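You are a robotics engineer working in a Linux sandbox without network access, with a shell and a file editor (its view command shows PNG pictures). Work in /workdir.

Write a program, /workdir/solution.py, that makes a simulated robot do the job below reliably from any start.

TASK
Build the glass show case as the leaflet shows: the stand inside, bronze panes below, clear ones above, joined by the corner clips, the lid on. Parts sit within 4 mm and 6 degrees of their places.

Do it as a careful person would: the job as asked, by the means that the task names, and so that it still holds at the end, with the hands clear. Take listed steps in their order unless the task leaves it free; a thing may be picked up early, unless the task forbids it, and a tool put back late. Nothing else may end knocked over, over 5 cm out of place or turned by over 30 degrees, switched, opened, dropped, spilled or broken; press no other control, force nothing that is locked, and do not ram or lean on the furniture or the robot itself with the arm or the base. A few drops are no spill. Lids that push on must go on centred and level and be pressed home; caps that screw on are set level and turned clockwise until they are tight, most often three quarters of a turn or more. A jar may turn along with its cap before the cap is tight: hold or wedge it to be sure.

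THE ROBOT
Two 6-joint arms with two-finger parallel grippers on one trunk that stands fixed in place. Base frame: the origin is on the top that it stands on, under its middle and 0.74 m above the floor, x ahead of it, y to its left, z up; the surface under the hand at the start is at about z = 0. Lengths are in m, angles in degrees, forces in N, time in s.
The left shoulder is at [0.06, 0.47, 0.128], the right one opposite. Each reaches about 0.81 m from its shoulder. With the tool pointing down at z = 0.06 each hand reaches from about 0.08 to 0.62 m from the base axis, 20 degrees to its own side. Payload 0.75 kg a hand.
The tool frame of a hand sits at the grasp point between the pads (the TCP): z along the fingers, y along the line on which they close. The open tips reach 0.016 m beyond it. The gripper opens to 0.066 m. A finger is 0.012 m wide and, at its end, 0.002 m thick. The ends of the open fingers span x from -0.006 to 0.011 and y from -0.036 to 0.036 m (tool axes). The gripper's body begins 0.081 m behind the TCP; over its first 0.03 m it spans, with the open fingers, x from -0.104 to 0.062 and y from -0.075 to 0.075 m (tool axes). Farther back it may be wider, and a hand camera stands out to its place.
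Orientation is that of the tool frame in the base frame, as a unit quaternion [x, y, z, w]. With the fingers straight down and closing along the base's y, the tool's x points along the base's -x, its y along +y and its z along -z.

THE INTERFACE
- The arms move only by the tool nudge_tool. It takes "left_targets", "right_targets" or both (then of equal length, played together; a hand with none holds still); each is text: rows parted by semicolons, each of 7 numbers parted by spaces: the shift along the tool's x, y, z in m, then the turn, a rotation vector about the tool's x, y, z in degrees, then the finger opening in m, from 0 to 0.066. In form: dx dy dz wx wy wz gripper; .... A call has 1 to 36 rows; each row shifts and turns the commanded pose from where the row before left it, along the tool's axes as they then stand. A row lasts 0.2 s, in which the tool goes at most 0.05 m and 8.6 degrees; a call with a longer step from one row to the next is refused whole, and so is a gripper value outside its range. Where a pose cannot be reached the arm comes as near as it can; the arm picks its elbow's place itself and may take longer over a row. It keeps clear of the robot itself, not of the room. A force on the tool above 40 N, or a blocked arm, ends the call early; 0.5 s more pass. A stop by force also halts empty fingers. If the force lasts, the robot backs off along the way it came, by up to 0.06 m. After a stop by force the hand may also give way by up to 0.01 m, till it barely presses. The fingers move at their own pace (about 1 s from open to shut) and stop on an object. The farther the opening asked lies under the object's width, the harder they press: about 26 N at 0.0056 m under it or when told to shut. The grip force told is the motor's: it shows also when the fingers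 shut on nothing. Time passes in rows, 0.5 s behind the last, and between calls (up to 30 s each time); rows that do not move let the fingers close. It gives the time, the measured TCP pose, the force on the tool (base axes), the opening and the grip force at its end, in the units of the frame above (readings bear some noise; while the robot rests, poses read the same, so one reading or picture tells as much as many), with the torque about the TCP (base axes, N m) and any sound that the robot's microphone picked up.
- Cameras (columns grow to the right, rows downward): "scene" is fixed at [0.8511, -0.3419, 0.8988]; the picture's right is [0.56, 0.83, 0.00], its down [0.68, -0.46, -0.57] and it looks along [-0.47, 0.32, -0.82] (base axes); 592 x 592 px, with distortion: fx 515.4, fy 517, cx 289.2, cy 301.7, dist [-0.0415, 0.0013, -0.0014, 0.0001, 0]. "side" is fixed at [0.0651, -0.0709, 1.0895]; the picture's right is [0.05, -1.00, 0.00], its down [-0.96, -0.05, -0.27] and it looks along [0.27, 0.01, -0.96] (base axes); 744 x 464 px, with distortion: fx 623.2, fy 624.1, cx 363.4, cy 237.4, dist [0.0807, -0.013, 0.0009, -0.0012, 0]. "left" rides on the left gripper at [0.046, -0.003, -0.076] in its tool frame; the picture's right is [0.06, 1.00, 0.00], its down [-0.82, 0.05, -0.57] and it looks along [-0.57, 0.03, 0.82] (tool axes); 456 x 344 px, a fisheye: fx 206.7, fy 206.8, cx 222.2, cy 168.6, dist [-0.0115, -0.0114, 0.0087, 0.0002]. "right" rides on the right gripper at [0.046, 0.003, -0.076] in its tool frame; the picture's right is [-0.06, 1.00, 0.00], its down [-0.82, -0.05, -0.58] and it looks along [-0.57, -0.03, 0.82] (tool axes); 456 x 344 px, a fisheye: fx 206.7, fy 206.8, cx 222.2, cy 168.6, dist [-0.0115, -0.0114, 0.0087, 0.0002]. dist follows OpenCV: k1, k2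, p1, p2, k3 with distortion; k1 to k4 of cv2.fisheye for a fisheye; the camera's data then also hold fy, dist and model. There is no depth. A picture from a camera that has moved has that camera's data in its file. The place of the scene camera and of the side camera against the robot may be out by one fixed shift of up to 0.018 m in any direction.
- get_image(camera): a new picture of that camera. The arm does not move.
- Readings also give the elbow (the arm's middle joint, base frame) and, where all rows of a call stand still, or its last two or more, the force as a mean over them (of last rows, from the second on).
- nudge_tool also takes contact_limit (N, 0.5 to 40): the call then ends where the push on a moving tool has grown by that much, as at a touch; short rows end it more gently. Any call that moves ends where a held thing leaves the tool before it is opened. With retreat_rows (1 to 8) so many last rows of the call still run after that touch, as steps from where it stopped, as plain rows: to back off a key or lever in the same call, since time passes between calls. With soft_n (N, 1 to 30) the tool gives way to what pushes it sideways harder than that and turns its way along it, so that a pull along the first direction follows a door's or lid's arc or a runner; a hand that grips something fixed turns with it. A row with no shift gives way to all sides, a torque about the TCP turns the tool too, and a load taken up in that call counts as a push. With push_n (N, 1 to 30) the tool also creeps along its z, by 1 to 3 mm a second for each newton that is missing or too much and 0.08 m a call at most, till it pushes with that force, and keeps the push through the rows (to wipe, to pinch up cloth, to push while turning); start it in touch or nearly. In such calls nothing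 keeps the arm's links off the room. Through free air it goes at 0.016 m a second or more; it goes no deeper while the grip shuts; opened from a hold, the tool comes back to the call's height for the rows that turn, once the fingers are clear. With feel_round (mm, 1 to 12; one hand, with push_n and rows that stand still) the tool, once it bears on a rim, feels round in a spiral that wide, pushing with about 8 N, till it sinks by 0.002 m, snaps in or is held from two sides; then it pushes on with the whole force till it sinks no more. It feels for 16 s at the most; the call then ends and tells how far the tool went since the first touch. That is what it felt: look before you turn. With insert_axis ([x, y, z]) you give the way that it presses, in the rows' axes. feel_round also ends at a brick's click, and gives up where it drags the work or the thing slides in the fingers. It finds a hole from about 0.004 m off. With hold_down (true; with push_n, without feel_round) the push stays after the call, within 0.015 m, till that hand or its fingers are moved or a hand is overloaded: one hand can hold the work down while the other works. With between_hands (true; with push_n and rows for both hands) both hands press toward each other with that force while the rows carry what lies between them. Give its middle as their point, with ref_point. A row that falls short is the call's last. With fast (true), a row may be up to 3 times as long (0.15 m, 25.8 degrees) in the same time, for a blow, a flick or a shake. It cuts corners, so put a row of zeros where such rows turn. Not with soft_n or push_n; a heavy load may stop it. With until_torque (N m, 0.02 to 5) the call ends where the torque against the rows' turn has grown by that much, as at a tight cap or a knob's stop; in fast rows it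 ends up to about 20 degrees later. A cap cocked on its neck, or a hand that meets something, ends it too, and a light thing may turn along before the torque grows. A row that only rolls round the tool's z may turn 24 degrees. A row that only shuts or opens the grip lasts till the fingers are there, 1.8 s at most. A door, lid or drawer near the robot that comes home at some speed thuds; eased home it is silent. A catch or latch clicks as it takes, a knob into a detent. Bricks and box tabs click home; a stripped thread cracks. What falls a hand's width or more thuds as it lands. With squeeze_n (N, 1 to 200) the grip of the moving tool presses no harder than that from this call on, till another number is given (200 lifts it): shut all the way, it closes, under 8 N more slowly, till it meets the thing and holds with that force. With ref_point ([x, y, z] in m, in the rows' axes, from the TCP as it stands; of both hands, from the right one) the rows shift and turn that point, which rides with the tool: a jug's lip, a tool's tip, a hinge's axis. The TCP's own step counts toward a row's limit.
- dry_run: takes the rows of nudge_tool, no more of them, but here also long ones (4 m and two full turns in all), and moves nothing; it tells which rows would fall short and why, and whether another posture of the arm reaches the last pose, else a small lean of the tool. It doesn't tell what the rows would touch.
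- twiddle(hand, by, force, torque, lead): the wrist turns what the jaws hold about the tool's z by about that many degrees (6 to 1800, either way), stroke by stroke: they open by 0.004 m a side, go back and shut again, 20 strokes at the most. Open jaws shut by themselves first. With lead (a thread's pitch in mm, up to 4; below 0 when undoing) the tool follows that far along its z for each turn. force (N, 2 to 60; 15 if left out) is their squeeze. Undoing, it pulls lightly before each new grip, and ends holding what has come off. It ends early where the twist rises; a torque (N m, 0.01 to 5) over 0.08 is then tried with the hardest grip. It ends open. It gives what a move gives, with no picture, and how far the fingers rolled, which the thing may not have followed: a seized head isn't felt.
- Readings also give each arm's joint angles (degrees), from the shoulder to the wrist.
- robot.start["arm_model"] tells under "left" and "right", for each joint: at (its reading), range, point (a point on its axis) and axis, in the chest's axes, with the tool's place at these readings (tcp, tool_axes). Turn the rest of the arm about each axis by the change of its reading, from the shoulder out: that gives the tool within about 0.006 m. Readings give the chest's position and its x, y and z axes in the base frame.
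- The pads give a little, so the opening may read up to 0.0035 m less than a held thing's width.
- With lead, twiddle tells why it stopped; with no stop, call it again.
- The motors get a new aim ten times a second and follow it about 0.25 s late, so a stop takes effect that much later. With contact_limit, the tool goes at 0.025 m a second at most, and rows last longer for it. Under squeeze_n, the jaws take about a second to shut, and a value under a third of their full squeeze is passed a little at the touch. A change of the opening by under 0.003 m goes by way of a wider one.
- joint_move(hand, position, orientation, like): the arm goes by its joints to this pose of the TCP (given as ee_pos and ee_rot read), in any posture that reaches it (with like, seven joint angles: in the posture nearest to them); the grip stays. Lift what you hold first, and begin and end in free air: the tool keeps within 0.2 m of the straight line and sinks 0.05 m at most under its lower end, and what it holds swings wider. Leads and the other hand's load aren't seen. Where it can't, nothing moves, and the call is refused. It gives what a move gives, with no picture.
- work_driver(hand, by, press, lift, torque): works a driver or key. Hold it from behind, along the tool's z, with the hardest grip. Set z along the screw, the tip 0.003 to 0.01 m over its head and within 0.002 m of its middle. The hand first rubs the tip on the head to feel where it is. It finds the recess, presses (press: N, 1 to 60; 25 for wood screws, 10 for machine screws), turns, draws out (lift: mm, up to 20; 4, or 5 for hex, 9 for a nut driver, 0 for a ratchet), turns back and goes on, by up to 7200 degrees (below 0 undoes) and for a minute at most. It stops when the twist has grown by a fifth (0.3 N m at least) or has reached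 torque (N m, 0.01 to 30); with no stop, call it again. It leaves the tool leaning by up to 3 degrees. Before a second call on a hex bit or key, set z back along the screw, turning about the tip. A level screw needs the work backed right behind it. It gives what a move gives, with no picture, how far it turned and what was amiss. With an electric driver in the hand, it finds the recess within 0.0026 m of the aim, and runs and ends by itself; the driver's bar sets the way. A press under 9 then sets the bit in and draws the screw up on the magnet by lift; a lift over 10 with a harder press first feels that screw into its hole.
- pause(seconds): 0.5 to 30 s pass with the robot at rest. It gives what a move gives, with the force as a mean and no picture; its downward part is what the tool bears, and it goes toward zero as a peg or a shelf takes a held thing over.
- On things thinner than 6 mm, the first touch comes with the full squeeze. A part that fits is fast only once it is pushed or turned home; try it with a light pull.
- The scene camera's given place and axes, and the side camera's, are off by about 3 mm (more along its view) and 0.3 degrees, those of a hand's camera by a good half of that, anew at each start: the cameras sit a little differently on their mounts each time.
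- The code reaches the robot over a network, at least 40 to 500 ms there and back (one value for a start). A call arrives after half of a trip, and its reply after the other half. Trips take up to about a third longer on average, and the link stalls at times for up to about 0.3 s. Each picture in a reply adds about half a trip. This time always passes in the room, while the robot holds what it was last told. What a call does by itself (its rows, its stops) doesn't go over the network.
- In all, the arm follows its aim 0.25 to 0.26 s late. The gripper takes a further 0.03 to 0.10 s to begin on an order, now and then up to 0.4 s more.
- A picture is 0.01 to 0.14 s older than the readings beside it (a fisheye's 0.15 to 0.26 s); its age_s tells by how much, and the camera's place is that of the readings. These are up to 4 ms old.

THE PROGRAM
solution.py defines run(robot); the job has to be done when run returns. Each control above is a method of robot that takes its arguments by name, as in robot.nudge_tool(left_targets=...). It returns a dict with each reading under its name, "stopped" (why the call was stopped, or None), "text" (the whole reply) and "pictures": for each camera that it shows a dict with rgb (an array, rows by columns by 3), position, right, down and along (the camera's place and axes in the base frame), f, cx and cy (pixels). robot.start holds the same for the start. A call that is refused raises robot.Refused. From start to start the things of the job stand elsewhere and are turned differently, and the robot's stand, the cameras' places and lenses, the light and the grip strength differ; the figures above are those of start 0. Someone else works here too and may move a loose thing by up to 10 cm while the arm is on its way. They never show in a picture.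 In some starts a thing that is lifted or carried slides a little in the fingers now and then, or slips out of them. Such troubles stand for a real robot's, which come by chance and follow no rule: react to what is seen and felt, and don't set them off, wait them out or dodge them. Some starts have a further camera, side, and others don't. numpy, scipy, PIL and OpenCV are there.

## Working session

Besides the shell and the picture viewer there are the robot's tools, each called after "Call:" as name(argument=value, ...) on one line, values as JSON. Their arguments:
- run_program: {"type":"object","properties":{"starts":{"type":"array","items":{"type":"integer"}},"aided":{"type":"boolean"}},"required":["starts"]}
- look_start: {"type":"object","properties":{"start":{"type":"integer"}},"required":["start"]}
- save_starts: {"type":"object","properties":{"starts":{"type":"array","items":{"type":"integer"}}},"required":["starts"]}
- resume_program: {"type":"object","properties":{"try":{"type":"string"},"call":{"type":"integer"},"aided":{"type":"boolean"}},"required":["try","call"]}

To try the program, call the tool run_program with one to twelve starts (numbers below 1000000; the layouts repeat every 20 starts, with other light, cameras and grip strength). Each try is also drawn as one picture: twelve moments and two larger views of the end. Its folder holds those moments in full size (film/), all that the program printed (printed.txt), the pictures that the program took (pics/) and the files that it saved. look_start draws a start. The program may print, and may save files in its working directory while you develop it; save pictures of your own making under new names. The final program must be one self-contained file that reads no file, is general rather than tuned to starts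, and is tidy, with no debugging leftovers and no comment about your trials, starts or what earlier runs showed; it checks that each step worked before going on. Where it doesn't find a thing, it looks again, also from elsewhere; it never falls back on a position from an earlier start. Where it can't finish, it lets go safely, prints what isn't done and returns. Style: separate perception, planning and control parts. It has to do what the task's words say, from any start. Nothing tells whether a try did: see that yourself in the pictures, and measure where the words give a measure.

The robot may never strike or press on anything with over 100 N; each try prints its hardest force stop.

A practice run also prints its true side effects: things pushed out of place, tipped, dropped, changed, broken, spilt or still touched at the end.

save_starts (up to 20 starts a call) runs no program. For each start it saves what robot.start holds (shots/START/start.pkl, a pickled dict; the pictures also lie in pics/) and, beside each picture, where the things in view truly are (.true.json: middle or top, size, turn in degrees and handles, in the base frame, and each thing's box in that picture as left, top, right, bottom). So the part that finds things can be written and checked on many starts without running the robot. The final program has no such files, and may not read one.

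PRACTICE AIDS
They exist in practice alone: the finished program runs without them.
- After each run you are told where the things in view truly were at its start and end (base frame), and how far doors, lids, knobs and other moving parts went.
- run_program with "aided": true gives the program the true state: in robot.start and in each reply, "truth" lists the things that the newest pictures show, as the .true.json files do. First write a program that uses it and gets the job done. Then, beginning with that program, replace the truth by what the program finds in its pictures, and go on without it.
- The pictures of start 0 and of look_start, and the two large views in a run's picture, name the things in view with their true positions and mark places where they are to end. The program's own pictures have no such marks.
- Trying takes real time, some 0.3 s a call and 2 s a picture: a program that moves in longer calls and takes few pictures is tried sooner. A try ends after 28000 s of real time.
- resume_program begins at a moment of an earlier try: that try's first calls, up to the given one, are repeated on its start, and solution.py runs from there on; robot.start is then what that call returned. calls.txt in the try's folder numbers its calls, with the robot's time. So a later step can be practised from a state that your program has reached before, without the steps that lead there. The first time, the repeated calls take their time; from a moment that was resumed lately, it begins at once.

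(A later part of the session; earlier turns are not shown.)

```bash
cd /workdir; cat src/40*.py src/50*.py
```

```text
# ======================================================================================
# The things: their shapes (in mm), their edges as cameras see them, and how they are held and fitted
# ======================================================================================

QUARTERS = [turn(EZ, k * np.pi / 2) for k in range(4)]
NORMALS = np.array([quarter[:3, 0] for quarter in QUARTERS])
BOARD_TOP, PLINTH_TOP, WALL_LINE = 15 * MM, 43 * MM, 61 * MM

Grip = collections.namedtuple("Grip", "tool width")
Entry = collections.namedtuple("Entry", "touch dip path")


def square(reach, height, length=None):
    """The four sides of a square about the z axis, in the order of NORMALS."""
    length = reach if length is None else length
    return np.array([apply(quarter, [(reach, -length, height), (reach, length, height)]) for quarter in QUARTERS]) * MM


def grips_at(point, closing, approach, tilts, width):
    """Grips on one point, leaning about the closing line, with the camera on either side."""
    ways = [(rot(closing, tilt * DEG) @ approach, side * closing) for tilt in tilts for side in (1, -1)]
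    return [Grip(frame(np.c_[np.cross(y, z), y, z], np.array(point) * MM) @ shift(*-PAD), width * MM) for z, y in ways]


def turned_grips(grips, turns):
    return [Grip(pose @ grip.tool, grip.width) for pose in turns for grip in grips]


def resting(body, pose):
    """The pose lowered until the body stands on z = 0, centred over the origin."""
    points = apply(pose, body.points)
    return shift(*-(points.max(0) + points.min(0))[:2] / 2, -points[:, 2].min()) @ pose


class Bench:
    """What stays put: the table and what is around it, the board with the plinth and the racks, and the leaflet."""

    BOARD = ((-135, 195), (-420, 420), (0, 15))
    plinth = box((-82, 82), (-82, 82), (15, 43))
    racks = union([box((-12, 149), (132 * side, 218 * side), (15, 31)) for side in (1, -1)])
    leaflet = hull([(x, y, z) for x, z in ((200, 0), (345, 270), (410, 270), (410, 0)) for y in (-570, -95)])
    table = box((-900, 900), (-1200, 1200), (-50, 0))
    walls = union([box((-900, 900), (-800, -608), (0, 1200)), box((420, 600), (-800, 900), (0, 1200)),
                   box((100, 600), (660, 900), (0, 1200))])
    fittings = union([box((-97, 97), (-97, 97), (15, 25)), plinth, racks, leaflet])
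    hiders = union([box(*BOARD), plinth, racks, leaflet])
    body = union([table, block(*BOARD), fittings, walls])
    TABLE = np.array([0.385, 0.595])
    RIM = np.array([(195, -420, 15), (195, 420, 15), (-135, 420, 15), (-135, -420, 15)]) * MM

    def marks(self, eye):
        rim = np.stack([self.RIM, np.roll(self.RIM, -1, 0)], 1)
        toward = NORMALS @ eye.point
        far = toward < (self.RIM * NORMALS).sum(1)
        marks = eye.lines(rim[far], NORMALS[far], cue(TAN, 0.4, -0.8))
        far, near = toward < 0.082, toward > 0.09
        marks += eye.lines(square(82, 43)[far], NORMALS[far], BRIGHTER)
        marks += eye.lines(square(82, 43)[near], NORMALS[near], ANY, 0.2)
        marks += eye.lines(square(82, 25, 56)[near], NORMALS[near], BRIGHTER, 0.2)
        marks += eye.lines(square(54.7, 43), NORMALS, cue(GREEN, 1), 0.3)
        marks += eye.lines(square(64.6, 43, 55), NORMALS, BRIGHTER, 0.3)
        return marks + eye.circle(15.2 * MM, PLINTH_TOP, ANY, 0.5)


class Fingers:
    """The two edges of each finger that the hand's own camera sees against the background."""

    EDGES = np.array([[(-3.36, 0.46, 10.9), (-24.25, 6.26, -46.6)], [(8.36, 2.83, 14.4), (14.2, 15.1, -14.3)]]) * MM
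    OUTWARD = np.array([(-1, -1, 0), (0, 1, 1)])

    def __init__(self, width):
        self.edges = self.EDGES + EY * width / 2

    def marks(self, eye):
        mirror = np.array([1, -1, 1])
        return eye.lines([self.edges, self.edges * mirror], np.r_[self.OUTWARD, self.OUTWARD * mirror], BRIGHTER)


class Lathed:
    """A round brass piece, from the radii and heights of its profile."""

    def __init__(self, profile):
        self.profile = np.array(profile, float)
        self.body = self.solid(32)

    def solid(self, count):
        rings = [ring(radius, height, count) for radius, height in self.profile]
        return union([hull(np.r_[low, high]) for low, high in zip(rings, rings[1:])])

    def marks(self, eye):
        bearing, distance = np.arctan2(eye.point[1], eye.point[0]), np.hypot(*eye.point[:2]) / MM
        sides = [[rot(EZ, bearing + side * np.arccos(min(1, low[0] / distance))) @ (low[0], 0, end[1]) for end in (low, high)]
                 for low, high in zip(self.profile, self.profile[1:]) if low[0] == high[0] for side in (1, -1)]
        marks = eye.lines(np.array(sides) * MM, contrast=cue(BRASS, 1))
        for radius, height in self.profile * MM:
            marks += eye.circle(radius, height, cue(BRASS, 1))
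        return eye.outline(marks, self.body)


class Shape:
    """A kind of part.

    places: its poses in the finished case. twins: the turns that leave it as it is. rests: how it can lie about,
    the way it is built in first. keys: the points that enter first, depth: how far they enter, and binds: how firmly
    it holds a neighbour along its axes. slack: how far it may be off its place once it is built in.
    """

    opaque = True
    round_grip = False
    twins = [np.eye(4)]
    rests = tints = ()
    depth = 14 * MM
    binds = np.ones(3)
    play, leeway = 20 * MM, 1.8 * MM
    usual_support = 0.4
    in_hand = mm_deg(2, 0.6, 2, 1.5, 3, 1)

    def apart(self, pose, other):
        """By how much two poses differ, at the point where they differ most."""
        points = self.body.points
        return min(np.linalg.norm(apply(pose @ twin, points) - apply(other, points), axis=1).max() for twin in self.twins)

    def entry(self, attempt):
        """Relative to its place: the pose in which it comes to the opening, how far it dips, and its way on."""
        return Entry(shift(0, 0, self.depth), 7 * MM, [])


class Stand(Shape):
    """Its origin is the middle of its foot's underside."""

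    name = "stand"
    round_grip = True
    lathed = Lathed([(15, 0), (15, 20), (8, 26), (8, 50), (22, 56), (22, 68)])
    body = union([cylinder(15, 0, 24), cylinder(8, 24, 50, 6), cylinder(22.3, 52, 68)])
    solid = lathed.body
    twins = [turn(EZ, k * 15 * DEG) for k in range(24)]
    places = [shift(0, 0, 27 * MM)]
    depth = 16 * MM
    rests = [np.eye(4), resting(solid, turn(EY, 82.9 * DEG)), resting(solid, turn(EY, np.pi))]
    turns = (10, 360, 10)
    tints, darkest = [BRASS], 0
    grips = turned_grips(grips_at((0, 0, 60), EY, -EZ, (0, 15, 30, 45, 60, 82), 44), twins)
    keys = ring(12, 0, 4) * MM
    slack = mm_deg(0.3, 0.3, 0.3, 0.7, 0.7, 0.01)

    def marks(self, eye):
        return self.lathed.marks(eye) + eye.circle(15 * MM, 20 * MM, ANY, 0.7) + eye.circle(22 * MM, 68 * MM, ANY, 0.4)

    def entry(self, attempt):
        """It dips in with one side of its foot and wobbles, so that the hole's rim centres it."""
        def leaning(bearing, back, sunk):
            heading = turn(EZ, (100 * attempt + bearing) * DEG)
            return heading @ shift(-back * MM, 0, self.depth - sunk * MM) @ turn(EY, 6 * DEG) @ inverse(heading)

        wobble = [leaning(bearing, 0, 3) for bearing in range(0, 241, 60)]
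        return Entry(leaning(0, 1, -1.6), 3 * MM, wobble + [shift(0, 0, self.depth - 7.5 * MM)])


class Pane(Shape):
    """Its origin is the middle of its lower edge, its y its normal."""

    opaque = False
    body = solid = box((-54.5, 54.5), (-2.25, 2.25), (0, 109))
    edges = apply(shift(0, 0, 54.5 * MM) @ turn(EX, np.pi / 2), np.r_[square(54.5, 2.25), square(54.5, -2.25)])
    twins = QUARTERS[::2]
    grips = turned_grips(grips_at((0, 0, 92), EY, -EZ, (0, 15, 30), 5) + grips_at((5, 0, 95), EY, -EZ, (42,), 5)
                         + grips_at((22, 0, 94), EY, -EZ, (30, 42, 52), 5) + grips_at((36, 0, 93), EY, -EZ, (52, 61, 70), 5), twins)
    keys = np.array([(-54.5, 0, 0), (54.5, 0, 0)]) * MM
    binds = np.array([0.3, 1, 1])
    in_hand = mm_deg(2, 0.4, 2, 0.45, 3, 0.5)
    usual_support = 0.25
    play = 16 * MM

    def __init__(self, name, rim_contrast, quarters, level, depth, slack):
        self.name, self.rim_contrast, self.depth, self.slack = name, rim_contrast, depth * MM, slack
        self.places = [QUARTERS[k] @ shift(0, WALL_LINE, level * MM) for k in quarters]

    def marks(self, eye):
        return eye.outline(eye.lines(self.edges, contrast=self.rim_contrast, weights=0.5), self.body)

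    def entry(self, attempt):
        """It goes in with one corner first, slides up to the end of the gap, and then comes level."""
        side, across = (-1) ** attempt, (0, 0, 1.5, -1.5)[attempt % 4] * MM

        def slanted(angle, beyond, sunk):
            corner = shift(side * beyond * MM, across, self.depth - sunk * MM)
            return corner @ about(side * self.keys[1], turn(EY, side * angle * DEG))

        return Entry(slanted(4, -3, 0), 5 * MM, [slanted(4, 2.5, 5), slanted(0, 1.5, 8)])


class Clip(Shape):
    """Its origin is the middle of its post; its slotted arms run along x and y."""

    name = "clip"
    CUE = cue(WHITE, 1, -0.2, 0.25)
    SWAP = frame(np.array([[0.0, 1, 0], [1, 0, 0], [0, 0, -1]]))
    WALL = [(5.7, 15.5), (4.7, 15.5), (2.8, 11), (2.8, -11), (4.7, -15.5), (5.7, -15.5)]
    arm = union([hull([(x, side * y, z) for x in (5, 23.6) for y, z in wall]) for wall in [WALL] for side in (1, -1)]
                + [box((5, 23.6), (-3, 3), (-1.5, 1.5))])
    solid = union([box((-5.7, 5.7), (-5.7, 5.7), (-15.5, 15.5)), arm, arm.at(SWAP)])
    body = union([box((-5.7, 23.6), (-5.7, 5.7), (-15.5, 15.5)), box((-5.7, 5.7), (-5.7, 23.6), (-15.5, 15.5))])
    twins = [np.eye(4), SWAP]
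    places = [quarter @ shift(-WALL_LINE, -WALL_LINE, 138 * MM) for quarter in QUARTERS]
    rests = [resting(body, np.eye(4)), resting(body, turn(EX, np.pi / 2)),
             resting(body, turn(EX, np.pi / 2) @ turn(EZ, -135 * DEG))]
    turns = (360, 360, 360)
    tints, darkest = [WHITE], 0.33
    grips = turned_grips(grips_at((17.5, 0, 5), EY, -EZ, (0, 15, 30, 45, 60), 11.4)
                         + grips_at((17.5, 0, -5), EY, EZ, (0, -15, -30, -45, -60), 11.4)
                         + grips_at((17.5, 0, 0), EY, -EX, (0,), 11.4)
                         + grips_at((7.4, 7.4, 7), unit(EX - EY), -EZ, (38, 45, 54, 63), 41.4), twins)
    keys = np.array([(16, 0, -15.5), (0, 16, -15.5)]) * MM
    slack = mm_deg(1.5, 1.5, 0.4, 1, 1, 1)
    play = 16 * MM

    def __init__(self):
        walls = np.array([[(y * side, z) for y, z in self.WALL] for side in (1, -1)])
        ends = np.concatenate([np.full((2, 6, 1), 23.6), walls], 2)
        lines = [np.stack([ends, np.roll(ends, 1, 1)], 2), np.stack([ends, ends - (17.9, 0, 0)], 2),
                 [[(x, -5.7, z), (x, 5.7, z)] for x, z in corners((-5.7, 5.7), (-15.5, 15.5))],
                 [[(23.6, -2.8, z), (23.6, 2.8, z)] for z in (-1.5, 1.5)]]
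        lines = np.concatenate([np.reshape(group, (-1, 2, 3)) for group in lines]) * MM
        upright = np.array([[(x, x, -15.5), (x, x, 15.5)] for x in (-5.7, 5.7)]) * MM
        self.edges = np.r_[lines, apply(self.SWAP, lines), upright]

    def marks(self, eye):
        return eye.outline(eye.lines(self.edges, contrast=self.CUE), self.solid)

    def entry(self, attempt):
        """It starts a little outside its place, so that the post clears the panes' ends."""
        out = -(1.0, 1.8, 0.4)[attempt % 3] * MM
        return Entry(shift(out, out, self.depth), 7.5 * MM, [])


class Lid(Shape):
    """Its origin is the middle of its skirt's lower edge."""

    name = "lid"
    round_grip = True
    knob = Lathed([(12, 28), (12, 42.5)])
    plate = union([box((-76, 76), (-76, 76), (8.3, 18)), box((-70.5, 70.5), (-70.5, 70.5), (0, 8.3))])
    body = solid = union([plate, cylinder(12, 18, 43)])
    twins = QUARTERS
    places = [shift(0, 0, 240 * MM)]
    rests = [np.eye(4)]
    turns = (90,)
    tints, darkest = [BROWN, BRASS], 0
    grips = turned_grips(grips_at((0, 0, 34), EY, -EZ, (0, 15, 30, 45), 24), Stand.twins)
    keys = np.array([apply(quarter, (61, 0, 0)) for quarter in QUARTERS]) * MM
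    depth = 8 * MM
    slack = mm_deg(2, 2, 0.5, 0.5, 0.5, 1)

    def marks(self, eye):
        edges = eye.lines(np.r_[square(76, 18), square(76, 8.3), square(70.5, 0)], contrast=cue(BROWN, 0.6, 0.5))
        return eye.outline(edges, self.plate) + self.knob.marks(eye)


BENCH, STAND, CLIP, LID = Bench(), Stand(), Clip(), Lid()
BRONZE = Pane("bronze pane", cue(AMBER, 1, 0.4), (2, 0, 3, 1), 27.3, 15.7, mm_deg(0.7, 0.6, 0.3, 1.2, 0.15, 0.35))
CLEAR = Pane("clear pane", cue(AQUA, 1, 0.15), (0, 2, 3, 1), 139, 14.5, mm_deg(1.2, 1.5, 0.4, 1.8, 0.3, 0.7))
BUILD_ORDER = (STAND, BRONZE, CLIP, CLEAR, LID)
RACK_SLOTS = [(shape, shift((5 + 42 * index) * MM, side * 175 * MM, BOARD_TOP) @ turn(EZ, np.pi / 2))
              for shape, side in ((BRONZE, 1), (CLEAR, -1)) for index in range(4)]

# ======================================================================================
# Perception: what is where
# ======================================================================================

class Trouble(Exception):
    """A step could not be done as planned."""


class Hopeless(Exception):
    """The job cannot be finished."""


class Part:
    """One piece of the case. It is racked, lies about, is held, or is built in and then has a place."""

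    def __init__(self, shape, pose, racked=False):
        self.shape, self.pose, self.racked = shape, pose, racked
        self.place = self.holder = None
        self.failures, self.tired = [], False

    def body(self):
        return self.shape.body.at(self.pose)

    def solid(self):
        return self.shape.solid.at(self.pose)

    def level(self):
        return self.body().points[:, 2].min()

    def top(self):
        return self.body().points[:, 2].max()

    def height_over(self, seat):
        return (apply(inverse(seat) @ self.pose, self.shape.keys) - self.shape.keys)[:, 2].max()

    def sideways_of(self, place):
        """How far its middle and its top are beside where they belong."""
        points = self.shape.body.points
        points = np.array([points.mean(0), points[points[:, 2] > points[:, 2].max() - MM].mean(0)])
        return np.linalg.norm((apply(self.pose, points) - apply(place, points))[:, :2], axis=1).max()

    def lying_spread(self, shifted):
        """The spread of its pose when it may have slid by some millimetres; on the board's edge it may also tilt."""
        points = self.body().points
        on_edge = np.ptp(ground_under(points + 4 * MM * NORMALS[:, None])) > 0
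        sigmas = mm_deg(shifted, shifted, *((1, 2, 2) if on_edge else (0.5, 0.5, 0.5)), 5)
        return spread_about(self.pose, frame(None, points.mean(0)), sigmas)

    def rest(self):
        """The index of the rest that is nearest to how it lies."""
        ups = np.array([[(rest @ twin)[2, :3] for twin in self.shape.twins] for rest in self.shape.rests])
        return (ups @ self.pose[2, :3]).max(1).argmax()


class World:
    def __init__(self, base):
        self.base = base
        self.parts = [Part(shape, pose, racked=True) for shape, pose in RACK_SLOTS]
        self.last_seen = np.zeros(3)
        self.unexplored = [box((-300, 400), (-700, 700), (0, 75))]

    def obstacles(self, without=()):
        parts = [part.body() for part in self.parts if part not in without]
        return union([BENCH.body, TRUNK.at(self.base)] + parts + self.unexplored)

    def hiders(self, without=()):
        parts = [part.solid() for part in self.parts if part.shape.opaque and part not in without]
        return union([BENCH.hiders, TRUNK.at(self.base)] + parts)

    def known(self, without=()):
        """Everything that may be seen on the board and the table, apart from the robot's arms."""
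        parts = [part.solid() for part in self.parts if part not in without]
        return union([BENCH.fittings, union([TRUNK, FEET]).at(self.base)] + parts)

    def spare(self, shape):
        return [part for part in self.parts if part.shape is shape and part.place is None]

    def lacks(self, shape):
        return sum(part.shape is shape for part in self.parts) < len(shape.places)

    def lacking(self):
        return [shape for shape in BUILD_ORDER if self.lacks(shape)]

    def forget(self, part):
        self.parts.remove(part)
        self.last_seen = part.body().points.mean(0)

    def lying_near(self, part):
        return [other for other in self.parts if other is not part and other.shape.rests and other.place is None
                and np.linalg.norm((other.pose - part.pose)[:2, 3]) < 0.15]

    def next_shape(self):
        return next((shape for shape in BUILD_ORDER if self.open_places(shape)), None)

    def built(self):
        return [part for part in self.parts if part.place is not None]

    def open_places(self, shape):
        taken = [part.place[:3, 3] for part in self.built() if part.shape is shape]
        return [place for place in shape.places if all(np.abs(place[:3, 3] - other).max() > MM for other in taken)]

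    def bearers(self, shape, place):
        """The built-in parts that a part goes into or onto at this place, each with the key that meets it."""
        return [(part, key) for key in apply(place, shape.keys) for part in self.built() if part.shape is not shape
                and shape.body.at(place).gaps(part.shape.body.at(part.place)).min() < 2 * MM
                and part.shape.body.at(part.place).hides(key, key[None] + MM * EZ, 3 * MM)[0]]

    def seat_for(self, shape, place):
        """The place, moved along with the parts that bear it as they now stand."""
        rows, misses = [np.diag(1 / mm_deg(5, 5, 5, 0.3, 0.3, 1.5))], [np.zeros(6)]
        for part, key in self.bearers(shape, place):
            weights = part.shape.binds[:, None] * part.place[:3, :3].T / (0.5 * MM)
            rows.append(weights @ swing([key - place[:3, 3]])[0])
            misses.append(weights @ (apply(part.pose @ inverse(part.place), key) - key))
        return nudged(place, np.linalg.lstsq(np.concatenate(rows), np.concatenate(misses), rcond=None)[0])


def find_base(view):
    """The robot's base frame within the case frame, from where the tan board lies on the green table; or None."""
    cell, half = 0.004, 0.48
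    x, y = np.meshgrid(np.arange(-0.45, 1.15, cell), np.arange(-0.85, 0.85, cell), indexing="ij")
    pixels = view.project(np.stack([x, y, np.full(x.shape, BOARD_TOP)], -1), view.read_pose)
    tan, green = (np.linalg.norm(tints(view.colours(pixels)) - tint, axis=-1) < 0.19 for tint in (TAN, GREEN))
    evidence = ((tan * 1.0 - green) * view.inside(pixels)).astype(np.float32)
    grid = np.stack(np.meshgrid(*[np.arange(-half, half, cell)] * 2, [0.0], indexing="ij"), -1)[:, :, 0]
    matches = []
    for yaw in np.arange(-44, 45, 2) * DEG:
        u, v, _ = np.moveaxis(grid @ rot(EZ, yaw), -1, 0)
        outside = np.maximum(np.abs(u - 0.03) - 0.165, np.abs(v) - 0.42)
        felt = np.maximum(np.abs(u), np.abs(v)) < 0.055
        template = ((outside < 0) * 1.0 - (outside >= 0) * (outside < 0.04) - 2.0 * felt).astype(np.float32)
        _, score, _, (column, row) = cv2.minMaxLoc(cv2.matchTemplate(evidence, template, cv2.TM_CCORR))
        matches.append((score / np.abs(template).sum(), x[row, 0] + half, y[0, column] + half, yaw))
    _, case_x, case_y, yaw = max(matches)
    base = inverse(shift(case_x, case_y, 0) @ turn(EZ, yaw))
    spread = mm_deg(12, 12, 12, *((2, 2, 2) if view.fisheye else (0.4, 0.4, 1.2)))
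    fit = Fit(lambda x: [(view, motion(x * spread) @ base @ view.read_pose, BENCH, np.eye(4))], 6,
              lambda x: BENCH.hiders, (20, 6, 3), 3000)
    view.pose = motion(fit.x * spread) @ base @ view.read_pose
    step = fit.x * spread * (1, 1, 0, 0, 0, 1)
    return motion(step) @ base if fit.support()[0] > 0.3 else None


def locate_robot(robot):
    """The robot's base frame within the case frame, from the first picture in which the bench is recognised."""
    cameras = [camera for camera in ("scene", "side", *SIDES) if camera in robot.start["pictures"]]
    fresh = (robot.get_image(camera=camera)["pictures"][camera] for camera in cameras)
    for picture in itertools.chain((robot.start["pictures"][camera] for camera in cameras), fresh):
        base = find_base(View(picture))
        if base is not None:
            return base
    raise Hopeless("no camera shows the board with the plinth")


class Sight:
    """Takes pictures, works out where each was taken from, and measures parts in them."""

    VIEW_NOISE = mm_deg(0.5, 0.5, 0.5, 0.1, 0.1, 0.1)
    SEAT_NOISE = mm_deg(0.2, 0.2, 0.2, 0.03, 0.03, 0.03)

    def __init__(self, robot, world, hands):
        self.robot, self.world, self.hands = robot, world, hands

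    def look(self, hand):
        """A picture from a hand's camera. If the bench is recognised in it, that also calibrates the arm."""
        view = View(self.robot.get_image(camera=hand.side)["pictures"][hand.side], hand.lens.gains)
        if hand.part is None and hand.width > 0.02:
            self.find_seat(hand, view)
        model, view.hand = hand.model, hand
        view.pose, view.spread, gain = model.expect(lambda x: model.camera(hand.joints, x), self.VIEW_NOISE)
        others = [other.outline() for other in self.hands if other is not hand]
        view.blockers = union([hand.in_own_sight(hand.width)] + [body.at(inverse(view.pose)) for body in others])
        landmarks = [(BENCH, np.eye(4))] + [(part.shape, part.pose) for part in self.world.parts if part.racked]
        hiders = self.world.hiders()
        doubt = view.doubt(view.spread, 0.2)
        fit = Fit(lambda x: [(view, view.pose @ motion(view.spread @ x), *mark) for mark in landmarks], 6,
                  lambda x: hiders, (int(min(2 * doubt, 50)), 9, 3) if doubt > 6 else (7, 3), 20000 if doubt > 6 else 600)
        support, count = fit.support()
        view.located = support > (0.45 if doubt > 6 else 0.35) and count > (100 if doubt > 6 else 15)
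        if view.located:
            view.pose = view.pose @ motion(view.spread @ fit.x)
            view.spread = view.spread @ np.linalg.cholesky(fit.covariance)
            model.learn(gain, fit)
            hand.carry()
        return view

    def find_seat(self, hand, view):
        model, shape = hand.model, Fingers(hand.width)
        seat, spread, gain = model.expect(model.seat, self.SEAT_NOISE)
        fit = Fit(lambda x: [(view, seat @ motion(spread @ x), shape, np.eye(4))], 6, lambda x: None,
                  (14, 4) if np.abs(spread).max() > 1.2 * MM else (4,), 600)
        if fit.support()[0] > 0.6:
            model.learn(gain, fit)

    def measure(self, views, guesses, reach=9):
        """Fits parts to pictures. guesses: for each part a pose, and its spread along the part's own axes.

        Gives for each part its pose, the share of its edges that were found, and their number.
        """
        parts = list(guesses)
        still = self.world.hiders(parts)
        riders = {view.hand.part: index for index, view in enumerate(views) if view.hand is not None}

        def poses(x):
            steps = x.reshape(-1, 6)
            cameras = [view.pose @ motion(view.spread @ step) for view, step in zip(views, steps)]
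            found = [pose @ motion(spread @ step) for (pose, spread), step in zip(guesses.values(), steps[len(views):])]
            return cameras, [cameras[riders[part]] @ inverse(views[riders[part]].pose) @ pose if part in riders else pose
                             for part, pose in zip(parts, found)]

        def layout(x):
            cameras, found = poses(x)
            return [(view, camera, part.shape, pose)
                    for part, pose in zip(parts, found) for view, camera in zip(views, cameras)]

        def hiders(x):
            return union([still] + [part.shape.solid.at(pose) for part, pose in zip(parts, poses(x)[1]) if part.shape.opaque])

        fit = Fit(layout, 6 * (len(views) + len(parts)), hiders, (reach, 5, 3) if reach > 9 else (reach, 3), 300 * reach)
        return {part: Finding(pose, *fit.support(index * len(views) + np.arange(len(views))))
                for index, (part, pose) in enumerate(zip(parts, poses(fit.x)[1]))}


Finding = collections.namedtuple("Finding", "pose support count")


def spread_about(pose, pivot, sigmas):
    """The spread of a part's pose, in its own axes, from independent shifts and turns along a pivot's axes."""
    relative = inverse(pose) @ pivot
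    rotation = relative[:3, :3]
    return np.block([[rotation, np.cross(relative[:3, 3], rotation.T).T], [np.zeros((3, 3)), rotation]]) * sigmas
```

```bash
cd /workdir; cat src/55*.py src/60*.py
```

```text
def ground_under(points):
    """The height of the board or the table under each point."""
    low, high = BENCH.RIM.min(0)[:2], BENCH.RIM.max(0)[:2]
    return BOARD_TOP * ((points[..., :2] > low) & (points[..., :2] < high)).all(-1)


def settled(shape, pose):
    """A pose that stands on z = 0, raised and tilted until it rests on the board, the table or both."""
    points = shape.body.at(pose).points
    feet = points[points[:, 2] < MM]
    feet = (feet + np.linspace(0, 1, 25)[:, None, None, None] * (feet[:, None] - feet)).reshape(-1, 3)
    heights, middle = ground_under(feet), feet.mean(0) * (1, 1, 0)
    if np.ptp(heights) == 0:
        return raised(pose, heights[0])
    rows = np.c_[(feet - middle)[:, :2], np.ones(len(feet))]
    along_x, along_y, height = linprog((0, 0, 1), -rows, -heights, bounds=[(-0.4, 0.4)] * 2 + [(0, None)]).x
    return raised(about(middle, motion(np.array([0, 0, 0, along_y, -along_x, 0]))), height) @ pose


class Clues:
    """What the colours in one picture tell about loose parts, where nothing known is in the way."""

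    PALETTE = np.array([WHITE, TAN, GREEN, BROWN, BRASS], np.float32)
    STRIDE = 2

    def __init__(self, view, known):
        self.view, self.eye = view, view.pose[:3, 3]
        self.distances = np.linalg.norm(tints(view.smooth)[..., None, :] - self.PALETTE, axis=-1)
        light, tan = view.smooth.mean(-1), self.distances.argmin(-1) == 1
        self.lightness = light / np.percentile(np.r_[light[tan], 150], 70)
        pixels = np.stack(np.meshgrid(*(np.arange(0.5, size, self.STRIDE) for size in view.size)), -1)
        rays = view.rays(pixels)
        self.floor = self.eye - rays * self.eye[2] / np.minimum(rays[..., 2:], -1e-3)
        self.open = (np.abs(self.floor[..., :2]) < BENCH.TABLE).all(-1) & view.inside(pixels)
        if view.blockers is not None:
            self.cover(view.blockers.at(view.pose))
        self.cover(known)

    def cover(self, body):
        self.open[self.open] = ~body.hides(self.eye, self.floor[self.open], 2 * MM)

    def evidence(self, shape):
        """For each pixel, from -1 to 1, whether it has the shape's colours; and whether it counts at all."""
        own = np.isin(self.PALETTE[:, 0], np.float32(shape.tints)[:, 0])
        margin = self.distances[..., ~own].min(-1) - self.distances[..., own].min(-1)
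        counts = cv2.resize(self.open.astype(np.float32), tuple(self.view.size))
        return np.dstack([np.clip(np.minimum(margin, self.lightness - shape.darkest) / 0.1, -1, 1) * counts, counts])

    def on_level(self, evidence, points):
        pixels = self.view.project(points)
        return self.view.colours(pixels, evidence) * self.view.inside(pixels)[..., None]

    def shadow(self, body, centre, cell, half):
        """The body's outline as the camera sees it, on a square grid that lies level about a centre."""
        rays = body.points - self.eye
        points = self.eye + rays * (centre[2] - self.eye[2]) / np.minimum(rays[:, 2:], -1e-3)
        cells = np.rint(16 * np.clip((points - centre)[:, :2] / cell + half, -999, 999)).astype(np.int32)
        image = np.zeros((2 * half + 1,) * 2, np.float32)
        for piece in np.split(cells, body.first_points[1:]):
            cv2.fillConvexPoly(image, cv2.convexHull(piece), 1, shift=4)
        return 0.5 * (image + cv2.erode(image, np.ones((3, 3))))


def level_grid(centre, cell, half_x, half_y):
    x, y = np.meshgrid(np.arange(-half_x, half_x + 1), np.arange(-half_y, half_y + 1))
    return centre + cell * np.stack([x, y, 0 * x], -1)


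class Search:
    """Looks for loose parts of one shape in some pictures: first by colour, then by outline, then by edges."""

    HALF, RANGE = 45, 16

    def __init__(self, sight, clues, shape):
        self.sight, self.shape, self.clues = sight, shape, clues
        self.evidence = [each.evidence(shape) for each in clues]
        self.cell = np.ptp(shape.body.points, axis=0).max() / 30

    def spots(self, count):
        """The places where most of the shape's colour is seen."""
        cell, foot = 4 * MM, self.shape.body.points[self.shape.body.at(self.shape.rests[0]).points[:, 2] < MM]
        points = level_grid(np.zeros(3), cell, *(BENCH.TABLE / cell).astype(int))
        points[..., 2] = ground_under(points) + 16 * MM
        votes = sum(each.on_level(evidence, points) for each, evidence in zip(self.clues, self.evidence))
        votes = cv2.GaussianBlur(votes, (0, 0), 0.22 * np.ptp(foot[:, 0]) / cell)
        share = votes[..., 0] / (votes[..., 1] + 0.6)
        peaks = (share == cv2.dilate(share, np.ones((7, 7)))) & (share > -0.2) & (votes[..., 0] + votes[..., 1] > 0.5)
        return points[peaks][np.argsort(-share[peaks])[:count]]

    def patches(self, centre, half):
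        grid = level_grid(centre, self.cell, half, half)
        return [each.on_level(evidence, grid) for each, evidence in zip(self.clues, self.evidence)]

    def outlines(self, pose, centre):
        solid = self.shape.solid.at(pose)
        return [each.shadow(solid, centre, self.cell, self.HALF) for each in self.clues]

    def overlap(self, pose):
        """The sum of the evidence within the shape's outlines, and the area of these outlines that counts."""
        centre = self.shape.body.at(pose).points.mean(0)
        pairs = zip(self.patches(centre, self.HALF), self.outlines(pose, centre))
        return sum((patch * outline[..., None]).sum((0, 1)) for patch, outline in pairs) / 30 ** 2

    def poses(self, spot):
        """Poses near a spot whose outlines cover most of the colour, the best first."""
        patches = [np.ascontiguousarray(patch[..., 0]) for patch in self.patches(spot, self.HALF + self.RANGE)]
        levels = np.unique(ground_under(spot + 20 * self.cell * NORMALS))
        found = []
        for level, (rest, turns) in itertools.product(levels, zip(self.shape.rests, self.shape.turns)):
            scores, poses = [], []
            for yaw in np.arange(0, turns, 10) * DEG:
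                flat = shift(*spot[:2], 0) @ turn(EZ, yaw) @ rest
                outlines = self.outlines(raised(flat, level), spot)
                total = sum(cv2.matchTemplate(patch, outline, cv2.TM_CCORR) for patch, outline in zip(patches, outlines))
                _, score, _, cells = cv2.minMaxLoc(total)
                scores.append(score)
                poses.append(shift(*(np.array(cells) - self.RANGE) * self.cell, 0) @ flat)
            for index in np.flatnonzero(scores == maximum_filter1d(scores, 5, mode="wrap")):
                steps = 3 * MM * np.r_[[np.zeros(3)], NORMALS][:1 if len(levels) == 1 else 5]
                found += [settled(self.shape, shift(*step) @ poses[index]) for step in steps]
        ranked = sorted(found, key=lambda pose: -self.overlap(pose)[0])[:30]
        return [pose for index, pose in enumerate(ranked)
                if all(self.shape.apart(pose, other) > 6.5 * MM for other in ranked[:index])][:6]

    def judge(self, pose, area=None):
        """The pose fitted to the edges, and its merit: above 1.3 or so for a part that is truly there."""
        part, points = Part(self.shape, pose), self.shape.body.at(pose).points
        views = [each.view for each in self.clues if each.view.sees(points).any()] or [self.clues[0].view]
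        found = self.sight.measure(views, {part: (pose, part.lying_spread(2.5))}, 14)[part]
        evidence, own_area = self.overlap(found.pose)
        return evidence / (area or own_area + 0.05) + 2 * found.support, found.pose

    def best(self):
        """The likeliest part that is not yet known, or None."""
        for spot in self.spots(4):
            poses = self.poses(spot)
            evidence, area = self.overlap(poses[0])
            if evidence > 0.15 * area + 0.1:
                merit, pose = max((self.judge(pose, area) for pose in poses), key=lambda verdict: verdict[0])
                if merit > 1.35:
                    return Part(self.shape, pose)
        return None


def find_missing(sight, views):
    """Adds to the world those of the missing parts that the pictures show."""
    world = sight.world
    clues = [Clues(view, world.known()) for view in views]
    for shape in (LID, STAND, CLIP):
        while world.lacks(shape) and (part := Search(sight, clues, shape).best()) is not None:
            world.parts.append(part)
            for each in clues:
                each.cover(part.solid())


def confirm(sight, view, part):
    """The pose of a part that is about to be picked up, from a picture taken just above it; None if it is not there."""
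    if part.shape.tints and part.level() < BOARD_TOP + 5 * MM:
        merit, pose = Search(sight, [Clues(view, sight.world.known([part]))], part.shape).judge(part.pose)
        return pose if merit > 1 else None
    found = sight.measure([view], {part: (part.pose, np.diag(part.shape.slack))}, 14)[part]
    return found.pose if found.support > 0.22 else None


def vanished(sight, view, parts):
    """Those of some loose parts whose places the picture shows empty."""
    clues = [Clues(view, sight.world.known(parts))] if parts else []
    overlaps = [Search(sight, clues, part.shape).overlap(part.pose) for part in parts]
    return [part for part, (evidence, area) in zip(parts, overlaps) if area > 0.5 and evidence < -0.6 * area]


def measure_in_hand(sight, views, hand, others):
    """Fits a held part, and others with it. If it is not seen as it was taken, it has slid or turned between the pads."""
    part, tool = hand.part, views[0].pose @ inverse(hand.model.seat())
    hand.grasp(part, hand.grip, part.pose)

    def attempt(slid, turned, others):
        down = hand.tool()[2, :3] * (-1, 0, -1)
        pose = tool @ shift(*down * slid * MM) @ about(PAD, turn(EY, turned * DEG)) @ hand.hold
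        return sight.measure(views, {part: (pose, hand.spread_of_part()), **others}, 16)

    findings = attempt(0, 0, others)
    if findings[part].support < part.shape.usual_support:
        slips = list(itertools.product((0, 6), (0, -8, 8, -17, 17, -28, 28, -42, 42)))
        supports = [attempt(*slip, {})[part].support - 0.07 * any(slip) for slip in slips]
        if np.argmax(supports) > 0:
            findings = attempt(*slips[np.argmax(supports)], others)
    return findings
# ======================================================================================
# Planning: postures and routes
# ======================================================================================

JOINT_TRAVEL = np.array([0.45, 0.45, 0.35, 0.2, 0.25, 0.12])
EASY_LOW, EASY_HIGH = np.radians([-150, -95, 27, -160, 16, -166]), np.radians([150, 65, 165, 160, 119, 166])


def posture(hand, tool):
    """The joints for a tool pose, if they keep clear of the arm's limits and singularities; else None."""
    joints = hand.model.solve(tool)
    return joints if joints is not None and (joints > EASY_LOW).all() and (joints < EASY_HIGH).all() else None


def travel(one, other):
    return np.linalg.norm((one - other) * JOINT_TRAVEL, axis=-1)


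class Room:
    """The free space for one hand, at one finger opening and with one load, among fixed obstacles."""

    MARGIN = 16 * MM
    ALLOWANCE = np.array([0, 4, 0, 4, 4, 4, 4, 4, 6, 6, 6]) * MM

    def __init__(self, hand, obstacles, width, load=None):
        self.hand, self.obstacles, self.width, self.load = hand, obstacles, width, load

    def gaps(self, joints):
        """The distances of the arm's and the load's pieces from the obstacles and from the arm itself."""
        links = self.hand.model.links(joints)
        limbs = union([TURRET.at(links[0])] + [limb.at(links[index]) for index, limb in LIMBS])
        gaps = [outline(links, self.width).gaps(self.obstacles) - self.ALLOWANCE[:, None], FRONT.at(links[6]).gaps(limbs) + 12 * MM]
        if self.load is not None:
            gaps.append(self.load.at(links[6]).gaps(union([self.obstacles, limbs])))
        return np.concatenate([gap.ravel() for gap in gaps])

    def clearance(self, joints):
        return self.gaps(joints).min()

    def route(self, start, goal):
        """Joint waypoints from start to goal, by way of a lazily checked road map; None if there is no way."""
        ends = np.minimum(self.gaps(start), self.gaps(goal))
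        needed = np.minimum(self.MARGIN, ends - 0.25 * np.abs(ends) - 0.5 * MM)
        downs = np.array([self.hand.arm.tool(joints)[2, :3] for joints in (start, goal)])
        sway = np.arccos(np.clip(downs[0] @ downs[1], -1, 1)) + 50 * DEG

        def free(joints):
            down = self.hand.arm.tool(joints)[2, :3]
            steady = self.load is None or np.arccos(np.clip(downs @ down, -1, 1)).sum() < sway
            return steady and (self.gaps(joints) > needed).all()

        @functools.lru_cache(maxsize=None)
        def passable(one, other):
            count = int(travel(nodes[one], nodes[other]) / 0.012) + 2
            shares = sorted(range(1, count), key=lambda k: -(k & -k))
            return all(free(nodes[one] + (nodes[other] - nodes[one]) * share / count) for share in shares)

        nodes = [start, goal]
        for batch in ((), self.waypoints(start, goal), self.strays(start, goal)):
            nodes += [joints for joints in batch if joints is not None and free(joints)]
            path = shortest_path(travel(np.array(nodes)[:, None], np.array(nodes)) + 0.05, passable)
            if path is not None:
                return [nodes[index] for index in path[1:]]
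        return None

    def drawn_back(self, joints, rise, pull):
        """The tool's pose in a posture, but higher and nearer to the shoulder."""
        model = self.hand.model
        tool = model.tool(joints)
        inward = unit((apply(model.base(), self.hand.arm.shoulder) - tool[:3, 3]) * (1, 1, 0))
        return shift(*(rise * EZ + pull * inward)) @ tool

    def waypoints(self, start, goal):
        for share, rise, pull in itertools.product((0, 1, 0.5, 0.25, 0.75), (0, 0.04, 0.09, 0.15, 0.23), (0, 0.06, 0.14, 0.24)):
            if rise + pull > 0:
                yield posture(self.hand, self.drawn_back(start + share * (goal - start), rise, pull))

    def strays(self, start, goal):
        random = np.random.default_rng(0)
        for _ in range(260):
            shares = np.clip(random.uniform(-0.4, 1.4) + random.normal(0, (0, 0, 0, 0.2, 0.2, 0.5)), 0, 1)
            size = random.uniform(0.1, 1)
            tool = self.drawn_back(start + shares * (goal - start), *size * random.uniform((0, -0.05), (0.3, 0.25)))
            yield posture(self.hand, nudged(tool, size * random.normal(0, mm_deg(60, 60, 10, 12, 12, 20))))


def shortest_path(lengths, passable):
    """The nodes from node 0 to node 1; edges are only checked once they lie on the shortest way."""
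    while True:
        before = dijkstra(lengths, indices=1, return_predecessors=True)[1]
        if before[0] < 0:
            return None
        path = [0]
        while path[-1] != 1:
            path.append(before[path[-1]])
        blocked = next((edge for edge in zip(path, path[1:]) if not passable(*sorted(edge))), None)
        if blocked is None:
            return path
        lengths[blocked] = lengths[blocked[::-1]] = 0


def tool_looking(eye, target, roll):
    """The tool pose whose camera lies at eye and sees the target just beyond the fingertips."""
    along = unit(target - eye)
    side = unit(np.cross(along, EZ + 0.01 * EX))
    rotation = np.c_[np.cross(side, along), side, along] @ rot(EZ, roll) @ rot(EY, 17 * DEG)
    return frame(rotation, eye) @ shift(-0.0465, 0, 0.0764)


def vantages(hand, room, target, distances, elevations, turns=16):
    """Free postures from which the hand's camera looks at the target, each with the effort of going there."""
    for distance, elevation, k in itertools.product(distances, elevations, range(turns)):
        eye = target + distance * rot(EZ, 2 * np.pi * k / turns) @ rot(EY, -elevation * DEG) @ EX
        postures = (posture(hand, tool_looking(eye, target, roll * DEG)) for roll in (0, 90, 180, 270))
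        efforts = [(travel(joints, hand.joints) + 0.12 * awkwardness(joints), joints) for joints in postures if joints is not None]
        yield from itertools.islice((way for way in cheapest_first(efforts) if room.clearance(way[1]) > room.MARGIN), 1)


def cheapest_first(ways):
    return sorted(ways, key=lambda way: way[0])
```

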